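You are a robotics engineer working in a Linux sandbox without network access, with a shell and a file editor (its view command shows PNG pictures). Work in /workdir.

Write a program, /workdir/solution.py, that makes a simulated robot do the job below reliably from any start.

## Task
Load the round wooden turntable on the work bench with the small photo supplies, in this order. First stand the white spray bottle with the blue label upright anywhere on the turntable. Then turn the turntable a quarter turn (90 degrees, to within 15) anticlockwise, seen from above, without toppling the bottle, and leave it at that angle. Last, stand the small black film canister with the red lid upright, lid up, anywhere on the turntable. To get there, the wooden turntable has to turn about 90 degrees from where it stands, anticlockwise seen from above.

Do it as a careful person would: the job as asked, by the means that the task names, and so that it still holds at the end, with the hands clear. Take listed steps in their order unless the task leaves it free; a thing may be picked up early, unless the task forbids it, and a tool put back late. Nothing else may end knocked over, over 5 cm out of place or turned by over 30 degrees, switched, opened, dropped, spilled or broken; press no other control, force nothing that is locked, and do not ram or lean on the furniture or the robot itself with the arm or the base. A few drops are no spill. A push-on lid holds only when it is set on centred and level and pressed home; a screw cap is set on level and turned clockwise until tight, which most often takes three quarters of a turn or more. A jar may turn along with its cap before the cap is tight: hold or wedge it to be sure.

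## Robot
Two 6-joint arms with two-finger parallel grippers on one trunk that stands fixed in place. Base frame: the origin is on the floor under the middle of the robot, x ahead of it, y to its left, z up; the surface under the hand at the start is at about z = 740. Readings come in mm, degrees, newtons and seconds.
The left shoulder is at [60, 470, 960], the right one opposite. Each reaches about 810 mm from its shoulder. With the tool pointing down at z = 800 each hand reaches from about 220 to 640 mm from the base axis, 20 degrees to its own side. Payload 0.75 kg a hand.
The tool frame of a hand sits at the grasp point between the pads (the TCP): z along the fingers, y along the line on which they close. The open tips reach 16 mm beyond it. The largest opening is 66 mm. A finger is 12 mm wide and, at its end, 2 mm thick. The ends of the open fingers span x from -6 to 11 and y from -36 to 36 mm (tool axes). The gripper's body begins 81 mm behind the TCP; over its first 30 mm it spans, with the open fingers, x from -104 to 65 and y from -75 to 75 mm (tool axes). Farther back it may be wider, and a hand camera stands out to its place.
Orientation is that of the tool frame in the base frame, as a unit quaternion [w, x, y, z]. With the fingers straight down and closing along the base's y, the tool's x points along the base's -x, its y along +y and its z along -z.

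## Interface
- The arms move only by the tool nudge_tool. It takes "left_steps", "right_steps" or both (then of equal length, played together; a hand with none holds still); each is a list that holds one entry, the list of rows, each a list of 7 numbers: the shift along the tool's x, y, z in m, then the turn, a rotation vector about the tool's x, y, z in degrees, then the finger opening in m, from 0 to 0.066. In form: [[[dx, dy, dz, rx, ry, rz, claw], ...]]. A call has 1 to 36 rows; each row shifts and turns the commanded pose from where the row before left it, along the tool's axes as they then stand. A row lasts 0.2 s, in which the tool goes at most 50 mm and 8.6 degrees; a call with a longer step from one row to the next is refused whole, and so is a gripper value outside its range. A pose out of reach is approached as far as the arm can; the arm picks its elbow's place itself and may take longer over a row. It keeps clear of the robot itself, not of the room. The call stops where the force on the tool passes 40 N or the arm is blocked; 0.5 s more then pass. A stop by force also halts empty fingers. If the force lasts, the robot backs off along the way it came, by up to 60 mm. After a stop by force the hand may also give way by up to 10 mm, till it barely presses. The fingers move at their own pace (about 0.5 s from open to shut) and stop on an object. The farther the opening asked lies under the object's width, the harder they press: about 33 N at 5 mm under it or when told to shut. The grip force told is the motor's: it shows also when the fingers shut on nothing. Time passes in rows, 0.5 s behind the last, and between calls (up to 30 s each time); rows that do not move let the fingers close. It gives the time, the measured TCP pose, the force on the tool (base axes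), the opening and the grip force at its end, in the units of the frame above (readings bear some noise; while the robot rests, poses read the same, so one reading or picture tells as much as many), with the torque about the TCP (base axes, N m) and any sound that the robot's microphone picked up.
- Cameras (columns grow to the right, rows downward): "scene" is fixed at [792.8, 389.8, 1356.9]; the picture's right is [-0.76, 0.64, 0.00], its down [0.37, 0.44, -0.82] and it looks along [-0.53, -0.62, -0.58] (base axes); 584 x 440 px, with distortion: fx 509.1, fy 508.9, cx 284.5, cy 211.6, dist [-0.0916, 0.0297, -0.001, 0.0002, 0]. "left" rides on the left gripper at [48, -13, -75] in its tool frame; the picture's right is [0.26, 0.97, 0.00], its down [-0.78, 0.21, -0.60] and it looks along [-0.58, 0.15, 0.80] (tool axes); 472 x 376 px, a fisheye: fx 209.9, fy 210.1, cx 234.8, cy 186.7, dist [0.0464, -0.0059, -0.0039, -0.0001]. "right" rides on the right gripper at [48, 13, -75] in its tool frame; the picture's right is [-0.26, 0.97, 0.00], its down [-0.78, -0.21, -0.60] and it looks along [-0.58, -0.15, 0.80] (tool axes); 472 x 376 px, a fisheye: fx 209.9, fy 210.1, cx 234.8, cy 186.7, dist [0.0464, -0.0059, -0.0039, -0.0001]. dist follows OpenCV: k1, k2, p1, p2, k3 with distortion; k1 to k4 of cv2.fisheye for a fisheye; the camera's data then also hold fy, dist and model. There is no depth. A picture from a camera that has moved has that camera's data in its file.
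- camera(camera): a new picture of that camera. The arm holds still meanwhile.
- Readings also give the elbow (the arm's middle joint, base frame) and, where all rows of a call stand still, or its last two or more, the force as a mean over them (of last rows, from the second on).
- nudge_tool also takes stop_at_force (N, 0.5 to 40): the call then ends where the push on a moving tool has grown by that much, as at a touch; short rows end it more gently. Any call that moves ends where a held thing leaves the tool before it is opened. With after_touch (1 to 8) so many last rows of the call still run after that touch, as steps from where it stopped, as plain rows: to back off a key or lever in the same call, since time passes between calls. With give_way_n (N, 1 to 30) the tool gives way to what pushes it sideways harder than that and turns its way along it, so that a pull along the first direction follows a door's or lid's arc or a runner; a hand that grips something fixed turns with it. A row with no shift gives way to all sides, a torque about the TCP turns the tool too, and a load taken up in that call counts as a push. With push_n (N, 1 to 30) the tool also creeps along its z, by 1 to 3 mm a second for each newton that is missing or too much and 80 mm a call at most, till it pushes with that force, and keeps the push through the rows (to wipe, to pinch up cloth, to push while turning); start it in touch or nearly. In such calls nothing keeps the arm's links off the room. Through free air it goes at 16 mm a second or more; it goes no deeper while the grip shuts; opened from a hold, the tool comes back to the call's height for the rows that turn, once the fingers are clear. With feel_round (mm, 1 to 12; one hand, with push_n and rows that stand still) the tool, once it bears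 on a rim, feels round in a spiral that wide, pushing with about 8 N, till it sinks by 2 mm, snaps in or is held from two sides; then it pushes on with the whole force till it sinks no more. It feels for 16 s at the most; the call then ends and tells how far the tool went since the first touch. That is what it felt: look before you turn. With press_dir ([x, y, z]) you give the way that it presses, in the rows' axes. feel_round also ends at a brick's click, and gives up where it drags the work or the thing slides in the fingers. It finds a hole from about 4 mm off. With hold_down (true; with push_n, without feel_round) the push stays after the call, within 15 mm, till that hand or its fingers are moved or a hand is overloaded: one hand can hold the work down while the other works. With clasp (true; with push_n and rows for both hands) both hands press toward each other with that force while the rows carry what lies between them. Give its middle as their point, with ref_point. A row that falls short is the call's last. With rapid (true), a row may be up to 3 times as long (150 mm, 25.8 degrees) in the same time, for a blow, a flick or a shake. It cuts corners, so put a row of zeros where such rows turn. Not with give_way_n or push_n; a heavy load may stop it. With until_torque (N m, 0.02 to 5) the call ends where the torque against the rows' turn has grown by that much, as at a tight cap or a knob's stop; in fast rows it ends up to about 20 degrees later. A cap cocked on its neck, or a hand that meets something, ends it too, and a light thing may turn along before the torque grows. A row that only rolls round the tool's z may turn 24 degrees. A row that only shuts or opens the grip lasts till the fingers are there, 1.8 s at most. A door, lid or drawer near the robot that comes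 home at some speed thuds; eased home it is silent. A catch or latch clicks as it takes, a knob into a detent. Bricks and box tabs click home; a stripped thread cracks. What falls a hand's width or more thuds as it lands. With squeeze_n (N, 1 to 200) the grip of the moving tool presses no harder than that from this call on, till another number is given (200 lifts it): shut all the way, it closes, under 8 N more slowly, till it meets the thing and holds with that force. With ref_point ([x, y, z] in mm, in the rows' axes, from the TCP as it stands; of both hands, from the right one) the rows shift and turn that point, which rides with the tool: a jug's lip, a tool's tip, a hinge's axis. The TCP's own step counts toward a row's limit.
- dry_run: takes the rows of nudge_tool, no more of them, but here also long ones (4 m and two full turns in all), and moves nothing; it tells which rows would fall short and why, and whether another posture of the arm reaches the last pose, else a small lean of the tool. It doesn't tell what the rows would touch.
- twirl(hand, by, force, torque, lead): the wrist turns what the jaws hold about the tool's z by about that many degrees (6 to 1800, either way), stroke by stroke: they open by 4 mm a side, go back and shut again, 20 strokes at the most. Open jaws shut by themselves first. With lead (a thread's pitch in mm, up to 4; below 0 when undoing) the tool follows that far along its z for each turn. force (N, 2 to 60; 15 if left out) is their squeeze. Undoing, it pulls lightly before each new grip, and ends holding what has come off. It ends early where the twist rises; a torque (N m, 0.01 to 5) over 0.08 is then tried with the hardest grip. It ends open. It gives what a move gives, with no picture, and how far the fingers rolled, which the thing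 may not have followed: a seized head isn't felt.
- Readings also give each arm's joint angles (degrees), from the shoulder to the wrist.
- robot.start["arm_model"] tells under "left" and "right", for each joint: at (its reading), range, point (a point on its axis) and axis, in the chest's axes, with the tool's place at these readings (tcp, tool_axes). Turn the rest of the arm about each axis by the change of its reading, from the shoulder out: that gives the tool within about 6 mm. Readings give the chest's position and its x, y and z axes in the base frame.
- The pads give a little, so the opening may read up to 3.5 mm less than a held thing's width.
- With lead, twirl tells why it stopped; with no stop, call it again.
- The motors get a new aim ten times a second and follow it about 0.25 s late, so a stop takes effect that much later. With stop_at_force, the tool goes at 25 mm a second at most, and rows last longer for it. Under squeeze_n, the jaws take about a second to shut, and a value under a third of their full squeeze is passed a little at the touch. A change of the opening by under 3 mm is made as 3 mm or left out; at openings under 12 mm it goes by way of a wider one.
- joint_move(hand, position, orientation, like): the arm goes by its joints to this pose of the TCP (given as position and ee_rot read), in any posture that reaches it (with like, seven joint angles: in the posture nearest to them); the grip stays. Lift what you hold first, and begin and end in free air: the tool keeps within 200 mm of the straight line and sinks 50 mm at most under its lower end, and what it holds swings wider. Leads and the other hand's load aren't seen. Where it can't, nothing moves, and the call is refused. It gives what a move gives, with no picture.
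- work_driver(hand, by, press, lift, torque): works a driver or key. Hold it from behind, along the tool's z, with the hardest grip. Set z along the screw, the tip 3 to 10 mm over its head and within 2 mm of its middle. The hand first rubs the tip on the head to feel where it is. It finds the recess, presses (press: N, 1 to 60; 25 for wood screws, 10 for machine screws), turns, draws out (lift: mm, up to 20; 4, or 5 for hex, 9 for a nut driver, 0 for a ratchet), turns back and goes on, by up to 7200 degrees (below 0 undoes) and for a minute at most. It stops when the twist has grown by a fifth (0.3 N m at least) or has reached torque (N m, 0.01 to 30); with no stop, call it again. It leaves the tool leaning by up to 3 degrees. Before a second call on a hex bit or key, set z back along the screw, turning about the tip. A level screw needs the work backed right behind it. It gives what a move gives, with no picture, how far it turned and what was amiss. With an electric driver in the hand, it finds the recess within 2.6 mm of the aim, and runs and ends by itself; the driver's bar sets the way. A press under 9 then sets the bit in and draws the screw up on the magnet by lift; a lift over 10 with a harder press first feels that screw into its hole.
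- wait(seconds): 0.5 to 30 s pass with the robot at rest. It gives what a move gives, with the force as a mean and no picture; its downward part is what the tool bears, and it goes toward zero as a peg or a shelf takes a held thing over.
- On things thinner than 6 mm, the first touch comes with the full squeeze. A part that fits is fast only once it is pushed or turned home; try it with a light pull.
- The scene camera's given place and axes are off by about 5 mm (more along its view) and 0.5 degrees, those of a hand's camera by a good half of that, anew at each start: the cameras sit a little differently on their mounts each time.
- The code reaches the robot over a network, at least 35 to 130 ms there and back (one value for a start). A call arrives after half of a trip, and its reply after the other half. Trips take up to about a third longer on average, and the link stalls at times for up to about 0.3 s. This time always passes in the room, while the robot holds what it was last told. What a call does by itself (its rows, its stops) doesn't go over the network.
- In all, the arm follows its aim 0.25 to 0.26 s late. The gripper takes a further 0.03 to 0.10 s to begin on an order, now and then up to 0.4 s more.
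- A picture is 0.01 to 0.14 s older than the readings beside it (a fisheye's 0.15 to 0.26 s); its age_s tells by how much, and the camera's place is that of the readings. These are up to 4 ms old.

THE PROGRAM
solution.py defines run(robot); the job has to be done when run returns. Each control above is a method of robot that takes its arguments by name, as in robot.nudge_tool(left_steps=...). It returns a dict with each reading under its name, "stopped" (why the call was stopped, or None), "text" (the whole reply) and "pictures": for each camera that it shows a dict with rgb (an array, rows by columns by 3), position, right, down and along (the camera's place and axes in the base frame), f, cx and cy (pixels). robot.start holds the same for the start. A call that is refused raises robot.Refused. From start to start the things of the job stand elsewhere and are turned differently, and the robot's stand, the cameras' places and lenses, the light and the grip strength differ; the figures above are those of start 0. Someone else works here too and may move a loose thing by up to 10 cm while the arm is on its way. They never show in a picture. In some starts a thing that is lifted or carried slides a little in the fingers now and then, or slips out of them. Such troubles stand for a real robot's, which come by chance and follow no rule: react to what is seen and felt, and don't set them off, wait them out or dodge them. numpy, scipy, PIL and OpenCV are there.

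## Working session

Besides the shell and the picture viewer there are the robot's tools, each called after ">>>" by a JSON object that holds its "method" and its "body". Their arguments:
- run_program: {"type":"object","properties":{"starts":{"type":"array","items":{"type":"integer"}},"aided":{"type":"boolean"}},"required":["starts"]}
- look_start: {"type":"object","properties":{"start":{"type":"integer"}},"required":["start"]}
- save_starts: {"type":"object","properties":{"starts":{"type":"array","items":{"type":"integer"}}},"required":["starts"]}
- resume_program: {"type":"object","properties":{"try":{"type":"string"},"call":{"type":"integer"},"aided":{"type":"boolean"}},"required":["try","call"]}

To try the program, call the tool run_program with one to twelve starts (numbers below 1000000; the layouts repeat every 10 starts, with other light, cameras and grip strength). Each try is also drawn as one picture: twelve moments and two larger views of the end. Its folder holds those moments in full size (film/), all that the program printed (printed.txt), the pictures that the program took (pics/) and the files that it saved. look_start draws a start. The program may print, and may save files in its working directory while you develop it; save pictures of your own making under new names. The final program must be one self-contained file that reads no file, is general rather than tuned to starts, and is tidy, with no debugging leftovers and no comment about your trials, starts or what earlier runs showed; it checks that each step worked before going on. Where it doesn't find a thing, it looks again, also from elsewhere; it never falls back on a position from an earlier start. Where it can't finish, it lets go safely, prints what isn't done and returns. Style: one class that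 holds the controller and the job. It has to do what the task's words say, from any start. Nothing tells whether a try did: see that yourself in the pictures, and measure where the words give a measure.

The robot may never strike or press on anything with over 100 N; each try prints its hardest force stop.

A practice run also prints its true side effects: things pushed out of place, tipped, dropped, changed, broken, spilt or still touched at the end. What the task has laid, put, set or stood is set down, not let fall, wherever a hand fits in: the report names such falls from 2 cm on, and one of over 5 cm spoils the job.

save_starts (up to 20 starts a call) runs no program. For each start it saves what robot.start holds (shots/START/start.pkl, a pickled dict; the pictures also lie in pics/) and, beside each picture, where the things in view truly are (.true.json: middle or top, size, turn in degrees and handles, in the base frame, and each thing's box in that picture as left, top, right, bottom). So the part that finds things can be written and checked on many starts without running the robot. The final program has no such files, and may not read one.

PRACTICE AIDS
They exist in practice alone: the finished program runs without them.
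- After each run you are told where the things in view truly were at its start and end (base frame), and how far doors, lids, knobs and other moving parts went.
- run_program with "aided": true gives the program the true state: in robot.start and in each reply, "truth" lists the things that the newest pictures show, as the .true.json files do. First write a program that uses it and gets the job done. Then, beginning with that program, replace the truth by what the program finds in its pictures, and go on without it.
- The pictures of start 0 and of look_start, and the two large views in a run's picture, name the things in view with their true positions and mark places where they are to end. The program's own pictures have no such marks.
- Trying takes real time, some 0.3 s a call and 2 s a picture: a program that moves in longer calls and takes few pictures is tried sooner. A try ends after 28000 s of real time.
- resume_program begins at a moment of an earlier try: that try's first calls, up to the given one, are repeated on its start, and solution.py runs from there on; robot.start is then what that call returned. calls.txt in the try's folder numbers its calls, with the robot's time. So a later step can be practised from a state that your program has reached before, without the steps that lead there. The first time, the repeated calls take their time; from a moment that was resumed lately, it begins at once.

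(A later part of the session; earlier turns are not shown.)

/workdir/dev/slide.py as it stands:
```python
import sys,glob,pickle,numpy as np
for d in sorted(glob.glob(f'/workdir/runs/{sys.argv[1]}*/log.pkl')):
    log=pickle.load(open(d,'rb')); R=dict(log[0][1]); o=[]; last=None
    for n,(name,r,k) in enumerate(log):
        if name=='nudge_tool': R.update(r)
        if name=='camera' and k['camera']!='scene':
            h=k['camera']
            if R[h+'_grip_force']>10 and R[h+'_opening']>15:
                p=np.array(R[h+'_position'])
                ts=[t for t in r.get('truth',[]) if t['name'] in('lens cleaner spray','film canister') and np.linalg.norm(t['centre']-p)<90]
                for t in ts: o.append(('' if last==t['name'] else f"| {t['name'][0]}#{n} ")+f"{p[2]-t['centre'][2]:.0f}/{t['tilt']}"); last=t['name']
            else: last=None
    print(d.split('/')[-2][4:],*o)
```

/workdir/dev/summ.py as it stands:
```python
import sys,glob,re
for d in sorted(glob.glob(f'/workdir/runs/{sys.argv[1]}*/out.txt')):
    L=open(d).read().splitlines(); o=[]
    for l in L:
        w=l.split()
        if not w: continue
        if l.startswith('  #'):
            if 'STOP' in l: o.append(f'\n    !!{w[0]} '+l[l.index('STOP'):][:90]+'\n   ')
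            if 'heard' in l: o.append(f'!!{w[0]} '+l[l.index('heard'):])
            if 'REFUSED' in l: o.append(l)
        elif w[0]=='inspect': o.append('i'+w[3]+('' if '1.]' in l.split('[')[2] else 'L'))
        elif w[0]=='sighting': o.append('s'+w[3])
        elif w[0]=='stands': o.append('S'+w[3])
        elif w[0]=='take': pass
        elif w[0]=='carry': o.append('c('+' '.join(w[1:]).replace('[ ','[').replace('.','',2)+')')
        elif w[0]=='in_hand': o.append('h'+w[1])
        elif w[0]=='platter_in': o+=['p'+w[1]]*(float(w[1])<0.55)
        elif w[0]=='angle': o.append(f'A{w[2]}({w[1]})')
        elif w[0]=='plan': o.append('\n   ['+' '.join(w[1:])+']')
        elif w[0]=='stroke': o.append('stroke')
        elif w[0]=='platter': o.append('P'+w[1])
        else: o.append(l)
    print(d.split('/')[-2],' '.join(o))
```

>>> {"method": "run_program", "body": {"starts": [101,13,19,120,121,122,123,124,125,126,127,128], "aided": true}}

```text
start 101: the program ran to its end; ended at 146 s after 113 calls; force stops 0; side effects: none; picture: runs/015_start101/film.png
truly, at the start (base frame, mm): lens cleaner spray middle [655.0, -112.0, 801.0], turned 24.0 degrees; turntable platter top [477.0, -194.0, 773.0], turned -135.0 degrees; wooden turntable middle [477.0, -195.0, 763.0], turned to -0.0 degrees (shut 0.0, open 360.0); film canister middle [327.0, -352.0, 765.0], turned -135.0 degrees; film canister lid middle [327.0, -352.0, 791.0], turned -135.0 degrees; wide-angle lens front cap middle [318.0, -576.0, 841.0], turned -115.0 degrees; wide-angle lens focus ring middle [318.0, -576.0, 804.0], turned to 0.0 degrees (shut 0.0, open 120.0); clear uv filter middle [488.0, -495.0, 743.0], turned -125.0 degrees; wide-angle lens middle [318.0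, -576.0, 792.0], turned -115.0 degrees; rear lens cap middle [318.0, -576.0, 747.0], turned -115.0 degrees; lens cleaner pump head middle [655.0, -112.0, 875.0], slid to -0.0 (shut 0.0, open 5.0); grey filter case lid middle [643.0, -487.0, 756.0], turned to -0.0 degrees (shut 0.0, open 125.0); reportage lens front cap middle [334.0, -687.0, 829.0], turned -127.0 degrees; grey filter case middle [643.0, -487.0, 747.0], turned -141.0 degrees; dark nd filter middle [580.0, -573.0, 743.0], turned -155.0 degrees; reportage lens focus ring middle [334.0, -687.0, 799.0], turned to 0.0 degrees (shut 0.0, open 120.0)
truly, at the end (base frame, mm): lens cleaner spray middle [482.0, -228.0, 834.0], turned 87.0 degrees; turntable platter top [477.0, -194.0, 773.0], turned -46.0 degrees; wooden turntable middle [477.0, -194.0, 763.0], turned to 89.4 degrees (shut 0.0, open 360.0); film canister middle [380.0, -274.0, 798.0], turned -145.0 degrees; film canister lid middle [380.0, -274.0, 824.0], turned -145.0 degrees; wide-angle lens front cap middle [318.0, -576.0, 841.0], turned -115.0 degrees; lens cleaner pump head middle [482.0, -228.0, 908.0], slid to -0.0 (shut 0.0, open 5.0); wide-angle lens focus ring middle [318.0, -576.0, 804.0], turned to 0.0 degrees (shut 0.0, open 120.0); wide-angle lens middle [318.0, -576.0, 792.0], turned -115.0 degrees; rear lens cap middle [318.0, -576.0, 747.0], turned -115.0 degrees; clear uv filter middle [488.0, -495.0, 743.0], turned -125.0 degrees; reportage lens front cap middle [334.0, -687.0, 829.0], turned -127.0 degrees; reportage lens focus ring middle [334.0, -687.0, 799.0], turned to 0.0 degrees (shut 0.0, open 120.0); ultra-wide lens front cap middle [219.0, -672.0, 799.0], turned -160.0 degrees; reportage lens middle [334.0,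 -687.0, 786.0], turned -127.0 degrees; ultra-wide lens focus ring middle [219.0, -672.0, 787.0], turned to 0.0 degrees (shut 0.0, open 120.0)
truly, parts that move: wooden turntable turns from 0 (shut) to 360 (open) degrees: -0 at the start, -1.5 to 89.4 on the way, 89.4 at the end; wide-angle lens focus ring turns from 0 (shut) to 120 (open) degrees: 0 at the start, 0 to 0 on the way, 0 at the end; lens cleaner pump head slides from 0 (shut) to 5 (open) mm: -0 at the start, -0 to -0 on the way, -0 at the end; grey filter case lid turns from 0 (shut) to 125 (open) degrees: -0 at the start, -0 to -0 on the way, -0 at the end; reportage lens focus ring turns from 0 (shut) to 120 (open) degrees: 0 at the start, 0 to 0 on the way, 0 at the end; ultra-wide lens focus ring turns from 0 (shut) to 120 (open) degrees: 0 at the start, 0 to 0 on the way, 0 at the end; wide-angle lens focus switch slides from 0 (shut) to 5 (open) mm: 0 at the start, 0 to 0 on the way, 0 at the end

start 13: the program ran to its end; ended at 142 s after 100 calls; force stops 0; side effects: none; picture: runs/015_start13/film.png
truly, at the start (base frame, mm): lens cleaner spray middle [346.0, 307.0, 801.0], turned 81.0 degrees; turntable platter top [548.0, -18.0, 773.0], turned -45.0 degrees; wooden turntable middle [548.0, -18.0, 763.0], turned to -0.0 degrees (shut 0.0, open 360.0); film canister middle [684.0, -147.0, 765.0], turned -45.0 degrees; lens cleaner pump head middle [346.0, 307.0, 875.0], slid to -0.0 (shut 0.0, open 5.0); dust brush middle [212.0, 283.0, 756.0], turned -45.0 degrees; lens cloth middle [542.0, 327.0, 743.0], its own corners [[417.0, 314.0, 744.0], [555.0, 202.0, 743.0], [668.0, 340.0, 745.0], [529.0, 454.0, 743.0]], 100% lying open; drying dish middle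 [375.0, 474.0, 761.0], turned -45.0 degrees; film canister lid middle [684.0, -147.0, 791.0], turned -45.0 degrees
truly, at the end (base frame, mm): lens cleaner spray middle [535.0, -54.0, 834.0], turned -172.0 degrees; turntable platter top [548.0, -18.0, 773.0], turned 45.0 degrees; wooden turntable middle [548.0, -18.0, 763.0], turned to 89.7 degrees (shut 0.0, open 360.0); film canister middle [589.0, -113.0, 798.0], turned -41.0 degrees; drying dish middle [375.0, 474.0, 761.0], turned -45.0 degrees; dust brush middle [212.0, 283.0, 756.0], turned -45.0 degrees; silica gel jar lid middle [502.0, 615.0, 840.0], turned -30.0 degrees; lens cloth middle [542.0, 327.0, 743.0], its own corners [[417.0, 314.0, 744.0], [555.0, 202.0, 743.0], [668.0, 340.0, 745.0], [529.0, 454.0, 743.0]], 100% lying open; silica gel jar middle [502.0, 615.0, 792.0], turned -30.0 degrees; lens cleaner pump head middle [535.0, -54.0, 908.0], slid to -0.0 (shut 0.0, open 5.0); film canister lid middle [589.0, -113.0, 824.0], turned -41.0 degrees
truly, parts that move: wooden turntable turns from 0 (shut) to 360 (open) degrees: -0 at the start, -1.5 to 90.6 on the way, 89.7 at the end; lens cleaner pump head slides from 0 (shut) to 5 (open) mm: -0 at the start, -0 to -0 on the way, -0 at the end; grey filter case lid turns from 0 (shut) to 125 (open) degrees: -0 at the start, -0 to -0 on the way, -0 at the end; wide-angle lens focus ring turns from 0 (shut) to 120 (open) degrees: 0 at the start, 0 to 0 on the way, 0 at the end; wide-angle lens focus switch slides from 0 (shut) to 5 (open) mm: 0 at the start, 0 to 0 on the way, 0 at the end

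start 19: the program ran to its end; ended at 158 s after 118 calls; force stops 0; side effects: none; picture: runs/015_start19/film.png
truly, at the start (base frame, mm): lens cleaner spray middle [387.0, 157.0, 801.0], turned 33.0 degrees; turntable platter top [548.0, -18.0, 773.0], turned -45.0 degrees; wooden turntable middle [548.0, -18.0, 763.0], turned to -0.0 degrees (shut 0.0, open 360.0); film canister middle [703.0, -165.0, 765.0], turned -45.0 degrees; lens cleaner pump head middle [387.0, 157.0, 875.0], slid to -0.0 (shut 0.0, open 5.0); dust brush middle [212.0, 283.0, 756.0], turned -45.0 degrees
truly, at the end (base frame, mm): lens cleaner spray middle [574.0, -26.0, 834.0], turned 141.0 degrees; turntable platter top [548.0, -18.0, 773.0], turned 45.0 degrees; wooden turntable middle [548.0, -18.0, 763.0], turned to 90.3 degrees (shut 0.0, open 360.0); film canister middle [503.0, -115.0, 798.0], turned -47.0 degrees; drying dish middle [375.0, 474.0, 761.0], turned -45.0 degrees; dust brush middle [212.0, 283.0, 756.0], turned -45.0 degrees; lens cloth middle [542.0, 327.0, 743.0], its own corners [[417.0, 314.0, 744.0], [555.0, 202.0, 743.0], [668.0, 340.0, 745.0], [529.0, 454.0, 743.0]], 100% lying open; silica gel jar middle [502.0, 615.0, 792.0], turned -30.0 degrees; film canister lid middle [503.0, -115.0, 824.0], turned -47.0 degrees
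truly, parts that move: wooden turntable turns from 0 (shut) to 360 (open) degrees: -0 at the start, -0.7 to 90.3 on the way, 90.3 at the end; lens cleaner pump head slides from 0 (shut) to 5 (open) mm: -0 at the start, -0 to -0 on the way, -0 at the end; grey filter case lid turns from 0 (shut) to 125 (open) degrees: -0 at the start, -0 to -0 on the way, -0 at the end; wide-angle lens focus ring turns from 0 (shut) to 120 (open) degrees: 0 at the start, 0 to 0 on the way, 0 at the end; wide-angle lens focus switch slides from 0 (shut) to 5 (open) mm: 0 at the start, 0 to 0 on the way, 0 at the end; ultra-wide lens aperture ring turns from 0 (shut) to 51 (open) degrees: 0 at the start, 0 to 0 on the way, 0 at the end; ultra-wide lens focus ring turns from 0 (shut) to 120 (open) degrees: 0 at the start, 0 to 0 on the way, 0 at the end; reportage lens focus ring turns from 0 (shut) to 120 (open) degrees: 0 at the start, 0 to 0 on the way, 0 at the end

start 120: the program ran to its end; ended at 151 s after 98 calls; force stops 0; side effects: none; picture: runs/015_start120/film.png
truly, at the start (base frame, mm): lens cleaner spray middle [661.0, -131.0, 801.0], turned -32.0 degrees; turntable platter top [477.0, -265.0, 773.0], turned -135.0 degrees; wooden turntable middle [477.0, -265.0, 763.0], turned to -0.0 degrees (shut 0.0, open 360.0); film canister middle [261.0, -489.0, 765.0], turned -135.0 degrees; film canister lid middle [261.0, -489.0, 791.0], turned -135.0 degrees; wide-angle lens front cap middle [318.0, -646.0, 841.0], turned -115.0 degrees; wide-angle lens focus ring middle [318.0, -646.0, 804.0], turned to 0.0 degrees (shut 0.0, open 120.0); wide-angle lens middle [318.0, -646.0, 792.0], turned -115.0 degrees; rear lens cap middle [318.0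, -646.0, 747.0], turned -115.0 degrees; clear uv filter middle [488.0, -566.0, 743.0], turned -125.0 degrees; reportage lens front cap middle [334.0, -758.0, 829.0], turned -127.0 degrees; ultra-wide lens front cap middle [219.0, -742.0, 799.0], turned -160.0 degrees; reportage lens focus ring middle [334.0, -758.0, 799.0], turned to 0.0 degrees (shut 0.0, open 120.0); ultra-wide lens focus ring middle [219.0, -742.0, 787.0], turned to 0.0 degrees (shut 0.0, open 120.0); reportage lens middle [334.0, -758.0, 786.0], turned -127.0 degrees; left cupboard door middle [610.0, -766.0, 990.0], turned to 0.0 degrees (shut 0.0, open 125.0)
truly, at the end (base frame, mm): lens cleaner spray middle [501.0, -280.0, 834.0], turned 24.0 degrees; turntable platter top [477.0, -265.0, 773.0], turned -44.0 degrees; wooden turntable middle [477.0, -265.0, 763.0], turned to 90.6 degrees (shut 0.0, open 360.0); film canister middle [443.0, -372.0, 798.0], turned 156.0 degrees; film canister lid middle [443.0, -372.0, 824.0], turned 156.0 degrees; lens cleaner pump head middle [501.0, -280.0, 908.0], slid to -0.0 (shut 0.0, open 5.0); wide-angle lens front cap middle [318.0, -646.0, 841.0], turned -115.0 degrees; wide-angle lens focus switch middle [328.0, -611.0, 778.0], slid to 0.0 (shut 0.0, open 5.0); wide-angle lens focus ring middle [318.0, -646.0, 804.0], turned to 0.0 degrees (shut 0.0, open 120.0); wide-angle lens middle [318.0, -646.0, 792.0], turned -115.0 degrees; clear uv filter middle [488.0, -566.0, 743.0], turned -125.0 degrees; rear lens cap middle [318.0, -646.0, 747.0], turned -115.0 degrees; reportage lens front cap middle [334.0, -758.0, 829.0], turned -127.0 degrees; reportage lens focus ring middle [334.0, -758.0, 799.0], turned to 0.0 degrees (shut 0.0, open 120.0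); ultra-wide lens front cap middle [219.0, -742.0, 799.0], turned -160.0 degrees; reportage lens middle [334.0, -758.0, 786.0], turned -127.0 degrees
truly, parts that move: wooden turntable turns from 0 (shut) to 360 (open) degrees: -0 at the start, -2.5 to 90.6 on the way, 90.6 at the end; wide-angle lens focus ring turns from 0 (shut) to 120 (open) degrees: 0 at the start, 0 to 0 on the way, 0 at the end; reportage lens focus ring turns from 0 (shut) to 120 (open) degrees: 0 at the start, 0 to 0 on the way, 0 at the end; ultra-wide lens focus ring turns from 0 (shut) to 120 (open) degrees: 0 at the start, 0 to 0 on the way, 0 at the end; left cupboard door turns from 0 (shut) to 125 (open) degrees: 0 at the start, 0 to 0 on the way, 0 at the end; lens cleaner pump head slides from 0 (shut) to 5 (open) mm: -0 at the start, -0 to -0 on the way, -0 at the end; grey filter case lid turns from 0 (shut) to 125 (open) degrees: -0 at the start, -0 to -0 on the way, -0 at the end; ultra-wide lens aperture ring turns from 0 (shut) to 51 (open) degrees: 0 at the start, 0 to 0 on the way, 0 at the end

start 121: the program ran to its end; ended at 156 s after 120 calls; force stops 0; side effects: none; picture: runs/015_start121/film.png
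truly, at the start (base frame, mm): lens cleaner spray middle [655.0, -112.0, 801.0], turned 24.0 degrees; turntable platter top [477.0, -194.0, 773.0], turned -135.0 degrees; wooden turntable middle [477.0, -195.0, 763.0], turned to -0.0 degrees (shut 0.0, open 360.0); film canister middle [327.0, -352.0, 765.0], turned -135.0 degrees; film canister lid middle [327.0, -352.0, 791.0], turned -135.0 degrees; wide-angle lens front cap middle [318.0, -576.0, 841.0], turned -115.0 degrees; clear uv filter middle [488.0, -495.0, 743.0], turned -125.0 degrees; lens cleaner pump head middle [655.0, -112.0, 875.0], slid to -0.0 (shut 0.0, open 5.0); wide-angle lens focus ring middle [318.0, -576.0, 804.0], turned to 0.0 degrees (shut 0.0, open 120.0); wide-angle lens middle [318.0, -576.0, 792.0], turned -115.0 degrees; grey filter case lid middle [643.0, -487.0, 756.0], turned to -0.0 degrees (shut 0.0, open 125.0); left cupboard door middle [610.0, -695.0, 990.0], turned to 0.0 degrees (shut 0.0, open 125.0); grey filter case middle [643.0, -487.0, 747.0], turned -141.0 degrees; rear lens cap middle [318.0, -576.0, 747.0], turned -115.0 degrees; dark nd filter middle [580.0, -573.0, 743.0], turned -155.0 degrees; reportage lens front cap middle [334.0, -687.0, 829.0], turned -127.0 degrees
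truly, at the end (base frame, mm): lens cleaner spray middle [485.0, -225.0, 834.0], turned 87.0 degrees; turntable platter top [477.0, -194.0, 773.0], turned -45.0 degrees; wooden turntable middle [477.0, -194.0, 763.0], turned to 89.5 degrees (shut 0.0, open 360.0); film canister middle [380.0, -280.0, 798.0], turned -141.0 degrees; film canister lid middle [380.0, -280.0, 824.0], turned -141.0 degrees; lens cleaner pump head middle [485.0, -225.0, 908.0], slid to -0.0 (shut 0.0, open 5.0); wide-angle lens front cap middle [318.0, -576.0, 841.0], turned -115.0 degrees; wide-angle lens focus ring middle [318.0, -576.0, 804.0], turned to 0.0 degrees (shut 0.0, open 120.0); wide-angle lens focus switch middle [328.0, -540.0, 778.0], slid to 0.0 (shut 0.0, open 5.0); wide-angle lens middle [318.0, -576.0, 792.0], turned -115.0 degrees; rear lens cap middle [318.0, -576.0, 747.0], turned -115.0 degrees; clear uv filter middle [488.0, -495.0, 743.0], turned -125.0 degrees; reportage lens front cap middle [334.0, -687.0, 829.0], turned -127.0 degrees; reportage lens focus ring middle [334.0, -687.0, 799.0], turned to 0.0 degrees (shut 0.0, open 120.0); ultra-wide lens front cap middle [219.0, -672.0, 799.0], turned -160.0 degrees; reportage lens middle [334.0, -687.0, 786.0], turned -127.0 degrees
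truly, parts that move: wooden turntable turns from 0 (shut) to 360 (open) degrees: -0 at the start, -1.3 to 89.5 on the way, 89.5 at the end; lens cleaner pump head slides from 0 (shut) to 5 (open) mm: -0 at the start, -0 to -0 on the way, -0 at the end; wide-angle lens focus ring turns from 0 (shut) to 120 (open) degrees: 0 at the start, 0 to 0 on the way, 0 at the end; grey filter case lid turns from 0 (shut) to 125 (open) degrees: -0 at the start, -0 to -0 on the way, -0 at the end; left cupboard door turns from 0 (shut) to 125 (open) degrees: 0 at the start, 0 to 0 on the way, 0 at the end; reportage lens focus ring turns from 0 (shut) to 120 (open) degrees: 0 at the start, 0 to 0 on the way, 0 at the end; ultra-wide lens focus ring turns from 0 (shut) to 120 (open) degrees: 0 at the start, 0 to 0 on the way, 0 at the end; ultra-wide lens aperture ring turns from 0 (shut) to 51 (open) degrees: 0 at the start, 0 to 0 on the way, 0 at the end

start 122: the program ran to its end; ended at 129 s after 95 calls; force stops 0; side effects: none; picture: runs/015_start122/film.png
truly, at the start (base frame, mm): lens cleaner spray middle [592.0, 420.0, 801.0], turned -170.0 degrees; turntable platter top [575.0, 150.0, 773.0], turned -90.0 degrees; wooden turntable middle [575.0, 150.0, 763.0], turned to -0.0 degrees (shut 0.0, open 360.0); film canister middle [580.0, -155.0, 765.0], turned -90.0 degrees; film canister lid middle [580.0, -155.0, 791.0], turned -90.0 degrees
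truly, at the end (base frame, mm): lens cleaner spray middle [597.0, 148.0, 834.0], turned -112.0 degrees; turntable platter top [575.0, 150.0, 773.0], turned -3.0 degrees; wooden turntable middle [575.0, 150.0, 763.0], turned to 87.0 degrees (shut 0.0, open 360.0); film canister middle [535.0, 58.0, 798.0], turned -98.0 degrees; lens cleaner pump head middle [597.0, 148.0, 908.0], slid to -0.0 (shut 0.0, open 5.0); dust brush middle [550.0, 600.0, 756.0], turned -90.0 degrees; film canister lid middle [535.0, 58.0, 824.0], turned -98.0 degrees
truly, parts that move: wooden turntable turns from 0 (shut) to 360 (open) degrees: -0 at the start, -0.5 to 87.8 on the way, 87 at the end; lens cleaner pump head slides from 0 (shut) to 5 (open) mm: -0 at the start, -0 to -0 on the way, -0 at the end; grey filter case lid turns from 0 (shut) to 125 (open) degrees: -0 at the start, -0 to -0 on the way, -0 at the end; wide-angle lens focus ring turns from 0 (shut) to 120 (open) degrees: 0 at the start, 0 to 0 on the way, 0 at the end; ultra-wide lens focus ring turns from 0 (shut) to 120 (open) degrees: 0 at the start, 0 to 0 on the way, 0 at the end; ultra-wide lens aperture ring turns from 0 (shut) to 51 (open) degrees: 0 at the start, 0 to 0 on the way, 0 at the end; reportage lens focus ring turns from 0 (shut) to 120 (open) degrees: 0 at the start, 0 to 0 on the way, 0 at the end; wide-angle lens focus switch slides from 0 (shut) to 5 (open) mm: 0 at the start, 0 to 0 on the way, 0 at the end

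start 123: the program ran to its end; ended at 167 s after 113 calls; force stops 0; side effects: none; picture: runs/015_start123/film.png
truly, at the start (base frame, mm): lens cleaner spray middle [346.0, 307.0, 801.0], turned 81.0 degrees; turntable platter top [548.0, -18.0, 773.0], turned -45.0 degrees; wooden turntable middle [548.0, -18.0, 763.0], turned to -0.0 degrees (shut 0.0, open 360.0); film canister middle [684.0, -147.0, 765.0], turned -45.0 degrees; lens cleaner pump head middle [346.0, 307.0, 875.0], slid to -0.0 (shut 0.0, open 5.0); dust brush middle [212.0, 283.0, 756.0], turned -45.0 degrees; lens cloth middle [542.0, 327.0, 743.0], its own corners [[417.0, 314.0, 744.0], [555.0, 202.0, 743.0], [668.0, 340.0, 745.0], [529.0, 454.0, 743.0]], 100% lying open; drying dish middle [375.0, 474.0, 761.0], turned -45.0 degrees
truly, at the end (base frame, mm): lens cleaner spray middle [546.0, -46.0, 834.0], turned 107.0 degrees; turntable platter top [548.0, -18.0, 773.0], turned 42.0 degrees; wooden turntable middle [548.0, -18.0, 763.0], turned to 87.4 degrees (shut 0.0, open 360.0); film canister middle [502.0, -110.0, 798.0], turned -3.0 degrees; drying dish middle [375.0, 474.0, 761.0], turned -45.0 degrees; dust brush middle [212.0, 283.0, 756.0], turned -45.0 degrees; lens cloth middle [542.0, 327.0, 743.0], its own corners [[417.0, 314.0, 744.0], [555.0, 202.0, 743.0], [668.0, 340.0, 745.0], [529.0, 454.0, 743.0]], 100% lying open; silica gel jar middle [502.0, 615.0, 792.0], turned -30.0 degrees; film canister lid middle [502.0, -110.0, 824.0], turned -3.0 degrees; lens cleaner pump head middle [546.0, -46.0, 908.0], slid to -0.0 (shut 0.0, open 5.0)
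truly, parts that move: wooden turntable turns from 0 (shut) to 360 (open) degrees: -0 at the start, -0.8 to 88.4 on the way, 87.4 at the end; lens cleaner pump head slides from 0 (shut) to 5 (open) mm: -0 at the start, -0 to -0 on the way, -0 at the end; grey filter case lid turns from 0 (shut) to 125 (open) degrees: -0 at the start, -0 to -0 on the way, -0 at the end; wide-angle lens focus ring turns from 0 (shut) to 120 (open) degrees: 0 at the start, 0 to 0 on the way, 0 at the end; wide-angle lens focus switch slides from 0 (shut) to 5 (open) mm: 0 at the start, 0 to 0 on the way, 0 at the end

start 124: the program ran to its end; ended at 130 s after 97 calls; force stops 0; side effects: none; picture: runs/015_start124/film.png
truly, at the start (base frame, mm): lens cleaner spray middle [628.0, 420.0, 801.0], turned 126.0 degrees; turntable platter top [525.0, 50.0, 773.0], turned -90.0 degrees; wooden turntable middle [525.0, 50.0, 763.0], turned to -0.0 degrees (shut 0.0, open 360.0); film canister middle [590.0, -200.0, 765.0], turned -90.0 degrees; lens cleaner pump head middle [628.0, 420.0, 875.0], slid to -0.0 (shut 0.0, open 5.0); film canister lid middle [590.0, -200.0, 791.0], turned -90.0 degrees; dust brush middle [500.0, 500.0, 756.0], turned -90.0 degrees
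truly, at the end (base frame, mm): lens cleaner spray middle [555.0, 40.0, 834.0], turned 154.0 degrees; turntable platter top [525.0, 50.0, 773.0], turned -2.0 degrees; wooden turntable middle [525.0, 50.0, 763.0], turned to 88.5 degrees (shut 0.0, open 360.0); film canister middle [457.0, -19.0, 798.0], turned -66.0 degrees; dust brush middle [500.0, 500.0, 756.0], turned -90.0 degrees; wide-angle lens front cap middle [682.0, -332.0, 841.0], turned -70.0 degrees; wide-angle lens focus ring middle [682.0, -332.0, 804.0], turned to 0.0 degrees (shut 0.0, open 120.0); ultra-wide lens front cap middle [680.0, -470.0, 799.0], turned -115.0 degrees; wide-angle lens middle [682.0, -332.0, 792.0], turned -70.0 degrees; ultra-wide lens focus ring middle [680.0, -470.0, 787.0], turned to 0.0 degrees (shut 0.0, open 120.0); ultra-wide lens middle [680.0, -470.0, 771.0], turned -115.0 degrees; lens cleaner pump head middle [555.0, 40.0, 908.0], slid to -0.0 (shut 0.0, open 5.0); ultra-wide lens aperture ring middle [680.0, -470.0, 760.0], turned to 0.0 degrees (shut 0.0, open 51.0); film canister lid middle [457.0, -19.0, 824.0], turned -66.0 degrees
truly, parts that move: wooden turntable turns from 0 (shut) to 360 (open) degrees: -0 at the start, -0.6 to 89.1 on the way, 88.5 at the end; lens cleaner pump head slides from 0 (shut) to 5 (open) mm: -0 at the start, -0 to -0 on the way, -0 at the end; wide-angle lens focus ring turns from 0 (shut) to 120 (open) degrees: 0 at the start, 0 to 0 on the way, 0 at the end; ultra-wide lens focus ring turns from 0 (shut) to 120 (open) degrees: 0 at the start, 0 to 0 on the way, 0 at the end; ultra-wide lens aperture ring turns from 0 (shut) to 51 (open) degrees: 0 at the start, 0 to 0 on the way, 0 at the end; grey filter case lid turns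 from 0 (shut) to 125 (open) degrees: -0 at the start, -0 to -0 on the way, -0 at the end; reportage lens focus ring turns from 0 (shut) to 120 (open) degrees: 0 at the start, 0 to 0 on the way, 0 at the end; wide-angle lens focus switch slides from 0 (shut) to 5 (open) mm: 0 at the start, 0 to 0 on the way, 0 at the end

start 125: the program ran to its end; ended at 127 s after 95 calls; force stops 0; side effects: none; picture: runs/015_start125/film.png
truly, at the start (base frame, mm): lens cleaner spray middle [479.0, 327.0, 801.0], turned -69.0 degrees; turntable platter top [525.0, 100.0, 773.0], turned -90.0 degrees; wooden turntable middle [525.0, 100.0, 763.0], turned to -0.0 degrees (shut 0.0, open 360.0); film canister middle [502.0, -150.0, 765.0], turned -90.0 degrees; lens cleaner pump head middle [479.0, 327.0, 875.0], slid to -0.0 (shut 0.0, open 5.0); dust brush middle [500.0, 550.0, 756.0], turned -90.0 degrees; film canister lid middle [502.0, -150.0, 791.0], turned -90.0 degrees; lens cloth middle [765.0, 348.0, 743.0], its own corners [[666.0, 427.0, 744.0], [685.0, 250.0, 743.0], [863.0, 268.0, 745.0], [845.0, 447.0, 743.0]], 100% lying open
truly, at the end (base frame, mm): lens cleaner spray middle [547.0, 97.0, 834.0], turned -1.0 degrees; turntable platter top [525.0, 100.0, 773.0], turned -1.0 degrees; wooden turntable middle [525.0, 100.0, 763.0], turned to 89.2 degrees (shut 0.0, open 360.0); film canister middle [459.0, 47.0, 798.0], turned -86.0 degrees; dust brush middle [500.0, 550.0, 756.0], turned -90.0 degrees; lens cleaner pump head middle [547.0, 97.0, 908.0], slid to -0.0 (shut 0.0, open 5.0); wide-angle lens front cap middle [682.0, -282.0, 841.0], turned -70.0 degrees; ultra-wide lens front cap middle [680.0, -420.0, 799.0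], turned -115.0 degrees; ultra-wide lens focus ring middle [680.0, -420.0, 787.0], turned to 0.0 degrees (shut 0.0, open 120.0); film canister lid middle [459.0, 47.0, 824.0], turned -86.0 degrees; wide-angle lens focus ring middle [682.0, -282.0, 804.0], turned to 0.0 degrees (shut 0.0, open 120.0); ultra-wide lens middle [680.0, -420.0, 771.0], turned -115.0 degrees; wide-angle lens middle [682.0, -282.0, 792.0], turned -70.0 degrees; ultra-wide lens aperture ring middle [680.0, -420.0, 760.0], turned to 0.0 degrees (shut 0.0, open 51.0); rear lens cap middle [680.0, -420.0, 747.0], turned -115.0 degrees
truly, parts that move: wooden turntable turns from 0 (shut) to 360 (open) degrees: -0 at the start, -0 to 90.2 on the way, 89.2 at the end; lens cleaner pump head slides from 0 (shut) to 5 (open) mm: -0 at the start, -0 to -0 on the way, -0 at the end; wide-angle lens focus ring turns from 0 (shut) to 120 (open) degrees: 0 at the start, 0 to 0 on the way, 0 at the end; grey filter case lid turns from 0 (shut) to 125 (open) degrees: -0 at the start, -0 to -0 on the way, -0 at the end; reportage lens focus ring turns from 0 (shut) to 120 (open) degrees: 0 at the start, 0 to 0 on the way, 0 at the end; ultra-wide lens focus ring turns from 0 (shut) to 120 (open) degrees: 0 at the start, 0 to 0 on the way, 0 at the end; ultra-wide lens aperture ring turns from 0 (shut) to 51 (open) degrees: 0 at the start, 0 to 0 on the way, 0 at the end; wide-angle lens focus switch slides from 0 (shut) to 5 (open) mm: 0 at the start, 0 to 0 on the way, 0 at the end

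start 126: the program ran to its end; ended at 129 s after 99 calls; force stops 0; side effects: none; picture: runs/015_start126/film.png
truly, at the start (base frame, mm): lens cleaner spray middle [613.0, -49.0, 801.0], turned -53.0 degrees; turntable platter top [477.0, -265.0, 773.0], turned -135.0 degrees; wooden turntable middle [477.0, -265.0, 763.0], turned to -0.0 degrees (shut 0.0, open 360.0); film canister middle [363.0, -505.0, 765.0], turned -135.0 degrees; film canister lid middle [363.0, -505.0, 791.0], turned -135.0 degrees; wide-angle lens front cap middle [318.0, -646.0, 841.0], turned -115.0 degrees; wide-angle lens focus ring middle [318.0, -646.0, 804.0], turned to 0.0 degrees (shut 0.0, open 120.0); wide-angle lens middle [318.0, -646.0, 792.0], turned -115.0 degrees; clear uv filter middle [488.0, -566.0, 743.0], turned -125.0 degrees; rear lens cap middle [318.0, -646.0, 747.0], turned -115.0 degrees
truly, at the end (base frame, mm): lens cleaner spray middle [504.0, -291.0, 834.0], turned 42.0 degrees; turntable platter top [477.0, -265.0, 773.0], turned -48.0 degrees; wooden turntable middle [477.0, -265.0, 763.0], turned to 87.4 degrees (shut 0.0, open 360.0); film canister middle [384.0, -307.0, 798.0], turned -101.0 degrees; film canister lid middle [384.0, -307.0, 824.0], turned -101.0 degrees; lens cleaner pump head middle [504.0, -291.0, 908.0], slid to -0.0 (shut 0.0, open 5.0); wide-angle lens front cap middle [318.0, -646.0, 841.0], turned -115.0 degrees; wide-angle lens focus switch middle [328.0, -611.0, 778.0], slid to 0.0 (shut 0.0, open 5.0); wide-angle lens focus ring middle [318.0, -646.0, 804.0], turned to 0.0 degrees (shut 0.0, open 120.0); wide-angle lens middle [318.0, -646.0, 792.0], turned -115.0 degrees; clear uv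 filter middle [488.0, -566.0, 743.0], turned -125.0 degrees; rear lens cap middle [318.0, -646.0, 747.0], turned -115.0 degrees; reportage lens front cap middle [334.0, -758.0, 829.0], turned -127.0 degrees; reportage lens focus ring middle [334.0, -758.0, 799.0], turned to 0.0 degrees (shut 0.0, open 120.0); ultra-wide lens front cap middle [219.0, -742.0, 799.0], turned -160.0 degrees; reportage lens middle [334.0, -758.0, 786.0], turned -127.0 degrees
truly, parts that move: wooden turntable turns from 0 (shut) to 360 (open) degrees: -0 at the start, -1.9 to 87.4 on the way, 87.4 at the end; wide-angle lens focus ring turns from 0 (shut) to 120 (open) degrees: 0 at the start, 0 to 0 on the way, 0 at the end; lens cleaner pump head slides from 0 (shut) to 5 (open) mm: -0 at the start, -0 to -0 on the way, -0 at the end; grey filter case lid turns from 0 (shut) to 125 (open) degrees: -0 at the start, -0 to -0 on the way, -0 at the end; reportage lens focus ring turns from 0 (shut) to 120 (open) degrees: 0 at the start, 0 to 0 on the way, 0 at the end; wide-angle lens focus switch slides from 0 (shut) to 5 (open) mm: 0 at the start, 0 to 0 on the way, 0 at the end

start 127: the program ran to its end; ended at 129 s after 95 calls; force stops 0; side effects: none; picture: runs/015_start127/film.png
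truly, at the start (base frame, mm): lens cleaner spray middle [414.0, 458.0, 801.0], turned -73.0 degrees; turntable platter top [525.0, 100.0, 773.0], turned -90.0 degrees; wooden turntable middle [525.0, 100.0, 763.0], turned to -0.0 degrees (shut 0.0, open 360.0); film canister middle [530.0, -97.0, 765.0], turned -90.0 degrees; lens cleaner pump head middle [414.0, 458.0, 875.0], slid to -0.0 (shut 0.0, open 5.0); film canister lid middle [530.0, -97.0, 791.0], turned -90.0 degrees; dust brush middle [500.0, 550.0, 756.0], turned -90.0 degrees
truly, at the end (base frame, mm): lens cleaner spray middle [548.0, 99.0, 834.0], turned 7.0 degrees; turntable platter top [525.0, 100.0, 773.0], turned -2.0 degrees; wooden turntable middle [525.0, 100.0, 763.0], turned to 88.4 degrees (shut 0.0, open 360.0); film canister middle [460.0, 33.0, 798.0], turned -128.0 degrees; dust brush middle [500.0, 550.0, 756.0], turned -90.0 degrees; lens cleaner pump head middle [548.0, 99.0, 908.0], slid to -0.0 (shut 0.0, open 5.0); wide-angle lens front cap middle [682.0, -282.0, 841.0], turned -70.0 degrees; ultra-wide lens front cap middle [680.0, -420.0, 799.0], turned -115.0 degrees; ultra-wide lens focus ring middle [680.0, -420.0, 787.0], turned to 0.0 degrees (shut 0.0, open 120.0); wide-angle lens focus ring middle [682.0, -282.0, 804.0], turned to 0.0 degrees (shut 0.0, open 120.0); ultra-wide lens middle [680.0, -420.0, 771.0], turned -115.0 degrees; wide-angle lens middle [682.0, -282.0, 792.0], turned -70.0 degrees; film canister lid middle [460.0, 33.0, 824.0], turned -128.0 degrees; ultra-wide lens aperture ring middle [680.0, -420.0, 760.0], turned to 0.0 degrees (shut 0.0, open 51.0)
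truly, parts that move: wooden turntable turns from 0 (shut) to 360 (open) degrees: -0 at the start, -1.4 to 88.9 on the way, 88.4 at the end; lens cleaner pump head slides from 0 (shut) to 5 (open) mm: -0 at the start, -0 to -0 on the way, -0 at the end; wide-angle lens focus ring turns from 0 (shut) to 120 (open) degrees: 0 at the start, 0 to 0 on the way, 0 at the end; grey filter case lid turns from 0 (shut) to 125 (open) degrees: -0 at the start, -0 to -0 on the way, -0 at the end; reportage lens focus ring turns from 0 (shut) to 120 (open) degrees: 0 at the start, 0 to 0 on the way, 0 at the end; wide-angle lens focus switch slides from 0 (shut) to 5 (open) mm: 0 at the start, 0 to 0 on the way, 0 at the end; ultra-wide lens focus ring turns from 0 (shut) to 120 (open) degrees: 0 at the start, 0 to 0 on the way, 0 at the end; ultra-wide lens aperture ring turns from 0 (shut) to 51 (open) degrees: 0 at the start, 0 to 0 on the way, 0 at the end

start 128: the program ran to its end; ended at 137 s after 103 calls; force stops 0; side effects: none; picture: runs/015_start128/film.png
truly, at the start (base frame, mm): lens cleaner spray middle [621.0, 424.0, 801.0], turned 78.0 degrees; turntable platter top [525.0, 50.0, 773.0], turned -90.0 degrees; wooden turntable middle [525.0, 50.0, 763.0], turned to -0.0 degrees (shut 0.0, open 360.0); film canister middle [633.0, -200.0, 765.0], turned -90.0 degrees; lens cleaner pump head middle [621.0, 424.0, 875.0], slid to -0.0 (shut 0.0, open 5.0); film canister lid middle [633.0, -200.0, 791.0], turned -90.0 degrees; dust brush middle [500.0, 500.0, 756.0], turned -90.0 degrees
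truly, at the end (base frame, mm): lens cleaner spray middle [548.0, 48.0, 834.0], turned 151.0 degrees; turntable platter top [525.0, 50.0, 773.0], turned -1.0 degrees; wooden turntable middle [525.0, 50.0, 763.0], turned to 89.3 degrees (shut 0.0, open 360.0); film canister middle [470.0, -20.0, 798.0], turned -66.0 degrees; dust brush middle [500.0, 500.0, 756.0], turned -90.0 degrees; wide-angle lens front cap middle [682.0, -332.0, 841.0], turned -70.0 degrees; wide-angle lens focus ring middle [682.0, -332.0, 804.0], turned to 0.0 degrees (shut 0.0, open 120.0); ultra-wide lens front cap middle [680.0, -470.0, 799.0], turned -115.0 degrees; wide-angle lens middle [682.0, -332.0, 792.0], turned -70.0 degrees; lens cleaner pump head middle [548.0, 48.0, 908.0], slid to -0.0 (shut 0.0, open 5.0); ultra-wide lens focus ring middle [680.0, -470.0, 787.0], turned to 0.0 degrees (shut 0.0, open 120.0); ultra-wide lens middle [680.0, -470.0, 771.0], turned -115.0 degrees; ultra-wide lens aperture ring middle [680.0, -470.0, 760.0], turned to 0.0 degrees (shut 0.0, open 51.0); film canister lid middle [470.0, -20.0, 824.0], turned -66.0 degrees
truly, parts that move: wooden turntable turns from 0 (shut) to 360 (open) degrees: -0 at the start, -1.9 to 89.3 on the way, 89.3 at the end; lens cleaner pump head slides from 0 (shut) to 5 (open) mm: -0 at the start, -0 to -0 on the way, -0 at the end; wide-angle lens focus ring turns from 0 (shut) to 120 (open) degrees: 0 at the start, 0 to 0 on the way, 0 at the end; ultra-wide lens focus ring turns from 0 (shut) to 120 (open) degrees: 0 at the start, 0 to 0 on the way, 0 at the end; ultra-wide lens aperture ring turns from 0 (shut) to 51 (open) degrees: 0 at the start, 0 to 0 on the way, 0 at the end; grey filter case lid turns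 from 0 (shut) to 125 (open) degrees: -0 at the start, -0 to -0 on the way, -0 at the end; reportage lens focus ring turns from 0 (shut) to 120 (open) degrees: 0 at the start, 0 to 0 on the way, 0 at the end; wide-angle lens focus switch slides from 0 (shut) to 5 (open) mm: 0 at the start, 0 to 0 on the way, 0 at the end
```

```bash
cd /workdir && export OMP_NUM_THREADS=1 OPENBLAS_NUM_THREADS=1; cp dev/ctl.py dev/ctl_v4.py; cp dev/vis.py dev/vis_v4.py; python3 dev/slide.py 015; python3 dev/summ.py 015 | tr -s ' '
```

```text
start101 | l#15 2/0 2/2 2/2 1/2 3/3 | f#91 13/0 13/0 12/3 12/2
start120 | l#18 1/1 0/3 1/3 -4/2 -4/1 | f#74 6/0 7/2 10/3 10/2
start121 | l#15 -2/0 -3/2 -3/2 -3/3 -0/4 | f#90 10/0 10/1 10/1 9/2 10/1
start122 | l#16 17/0 16/2 16/2 16/0 16/0 | f#71 11/0 | f#75 12/2 12/3 12/3
start123 | l#17 2/0 3/2 3/2 4/6 4/5 | f#79 24/0 24/3 24/3 | l#85 35/0 | f#85 26/2 | l#95 -10/0 | f#95 26/1
start124 | l#15 5/0 5/2 6/2 11/2 11/1 | f#69 6/0 6/2 6/2 6/2 6/2
start125 | l#15 4/0 3/1 2/1 -0/2 1/1 | f#69 10/0 10/2 10/2 9/1 8/2
start126 | l#17 -7/0 -8/2 -8/2 -4/2 -3/0 | f#71 6/0 5/1 5/1 5/1 4/1
start127 | l#15 13/0 14/2 14/2 17/3 16/2 | f#69 13/0 13/3 13/2 12/1 12/2
start128 | l#16 3/0 2/2 2/2 2/1 2/0 | f#74 10/1 10/3 10/3 11/2 10/1
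start13 | l#18 0/0 -1/2 -1/2 2/6 4/5 | f#76 29/0 30/2 30/2 29/1 | l#90 -8/0 | f#90 29/1
start19 | l#15 -1/1 -0/3 -1/3 -6/2 -8/2 | f#90 2/1 2/2 1/3 -1/1 -2/1
015_start101 s0.76 
 [right 40 0 66 66.0 2.2] i0.69 i0.7 i0.63 c([-12 -28] -29 24 0.9) h0.73/66 h0.72/66 h0.48/68 i0.81 A0.0(0.82) stroke A81.0(0.79) stroke A89.0(0.78) S i0.77 s0.85 
 [right 30 40 34 66.0 3.9] i0.78 i0.82 i0.83 c([-79 -83] 30 24 1.6) h0.83/32 h0.84/32 i0.71 A89.0(0.76) S i0.77 S i0.78 Done.
015_start120 s0.67 
 [right 40 0 66 66.0 2.2] i0.79 i0.77 i0.7 c([-15 -26] -29 24 1.2) h0.93/66 h0.92/66 h0.68/66 i0.86 A-1.0(0.81) stroke A90.0(0.74) S i0.8 s0.84 
 [right -25 0 34 66.0 8.8] i0.8 i0.94 i0.94 c([-25 -102] -89 24 5.1) h0.96/30 h0.94/34 i0.75 A90.5(0.72) S i0.79 S i0.58 i0.61L Done.
015_start121 s0.75 
 [right 40 0 66 66.0 2.2] i0.61 i0.58L i0.69 i0.64 c([-12 -28] -30 24 1.4) h0.66/64 h0.65/66 h0.45/66 i0.57 i0.46L A0.0(0.86) stroke A84.0(0.81) stroke A89.5(0.81) S i0.72 s0.72 
 [right 30 40 34 66.0 3.8] i0.82 i0.86 i0.83 c([-79 -82] 29 24 1.7) h0.70/34 h0.71/34 h0.85/34 i0.72 A90.0(0.78) S i0.73 S i0.87 i0.87 i0.77 Done.
015_start122 s0.75 
 [left 30 0 82 66.0 2.6] i0.83 i0.81 i0.71 c([8 -29] 0 24 0.0) h0.97/82 h0.95/82 h0.80/82 i0.78 A1.0(0.77) stroke A87.0(0.74) S i0.77 s0.77 
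 [right 45 20 34 66.0 5.3] i0.89 i0.88 i0.9 c([-30 -104] 0 24 3.2) h0.95/34 h0.95/34 h0.87/34 i0.77 A87.0(0.67) S i0.78 S i0.67 Done.
015_start123 s0.73 
 [left 40 40 66 66.0 5.8] i0.74 i0.79 i0.79 c([-31 0] 0 24 2.2) h0.93/66 h0.92/66 h0.72/72 i0.8 A0.0(0.71) stroke A87.0(0.66) S i0.43 i0.43L i0.43 i0.43L i0.92 s0.75 
 [right 40 0 52 50.0 21.9] i0.87 i0.86 i0.88 c([-40 -94] 30 24 7.0) h0.94/52 h0.93/52 h0.92/52 i0.81 A87.5(0.67) S i0.44 i0.43L i0.46 i0.45L i0.91 S i0.2 i0.24L i0.25 i0.25L i0.75 Done.
015_start124 s0.6 
 [left 40 20 66 66.0 2.5] i0.87 i0.78 i0.76 c([3 -30] 0 24 0.0) h0.91/66 h0.90/66 h0.45/66 i0.75 A1.0(0.68) stroke A88.5(0.68) S i0.56 i0.33L s0.79 
 [right 30 0 34 66.0 0.0] i0.92 i0.91 i0.92 c([-63 -71] 0 24 0.0) h0.93/34 h0.92/34 h0.90/34 i0.8 A88.5(0.68) S i0.59 i0.36L S i0.67 Done.
015_start125 s0.63 
 [left 45 -30 58 66.0 3.2] i0.75 i0.74 i0.74 c([6 -29] -30 24 0.8) h0.91/58 h0.89/58 h0.88/58 i0.79 A1.5(0.6) stroke A90.0(0.64) S i0.77 s0.84 
 [right 30 10 34 66.0 0.8] i0.91 i0.91 i0.91 c([-59 -74] 0 24 0.0) h0.96/34 h0.95/34 h0.91/34 i0.77 A89.0(0.66) S i0.77 S i0.63 i0.53L Done.
015_start126 s0.63 
 [right 45 10 58 66.0 2.4] i0.6 i0.5L i0.77 i0.77 c([-15 -26] 30 24 0.9) h0.91/58 h0.90/58 h0.87/58 i0.56 i0.43L A-0.5(0.78) stroke A87.5(0.73) S i0.75 s0.85 
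 [right 30 30 34 66.0 2.7] i0.81 i0.87 i0.86 c([-85 -42] 30 24 0.8) h0.84/34 h0.86/34 h0.84/34 i0.73 A87.5(0.67) S i0.77 S i0.83 Done.
015_start127 s0.79 
 [left 35 -30 74 66.0 3.6] i0.82 i0.81 i0.75 c([6 -29] 0 24 0.0) h0.96/74 h0.96/74 h0.90/74 i0.77 A1.0(0.84) stroke A89.0(0.82) S i0.83 s0.68 
 [right 30 50 34 66.0 2.5] i0.73 i0.81 i0.81 c([-60 -74] 0 24 0.0) h0.97/34 h0.97/34 h0.79/36 i0.73 A88.5(0.77) S i0.83 S i0.59 i0.38L Done.
015_start128 s0.59 
 [left 40 -20 66 66.0 2.5] i0.79 i0.8 i0.8 c([3 -30] 0 24 0.0) h0.90/66 h0.89/66 h0.75/66 i0.8 A0.0(0.75) stroke A89.5(0.67) S i0.72 s0.85 
 [right 30 0 34 66.0 0.0] i0.9 i0.86 i0.85 c([-63 -71] 0 24 0.0) h0.94/34 h0.93/34 h0.90/34 i0.8 A89.5(0.68) S i0.73 S i0.45 i0.48L i0.46 i0.49L i0.7 Done.
015_start13 s0.72 
 [left 40 -40 66 66.0 5.7] i0.68 i0.77 i0.75 c([-31 0] 0 24 2.3) h0.86/66 h0.85/66 h0.56/66 i0.83 A0.0(0.85) stroke A89.0(0.82) S i0.73 s0.73 
 [right 70 30 52 66.0 31.6] i0.85 i0.84 i0.87 c([50 -94] 30 24 15.0) h0.95/52 h0.94/52 h0.89/52 i0.9 A90.0(0.8) S i0.74 S i0.68 Done.
015_start19 s0.64 
 [right 45 -10 58 66.0 2.4] i0.8 i0.69 i0.73 c([-1 -30] 30 24 2.1) h0.86/58 h0.81/58 h0.70/58 i0.84 A1.0(0.72) stroke A81.0(0.71) stroke A90.0(0.76) S i0.55 i0.23L s0.8 
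 [right 55 30 34 50.0 9.2] i0.9 i0.88 i0.89 c([-39 -96] 29 24 2.6) h0.96/34 h0.86/32 h0.84/32 i0.89 A90.0(0.68) S i0.56 i0.26L S i0.73 Done.
```

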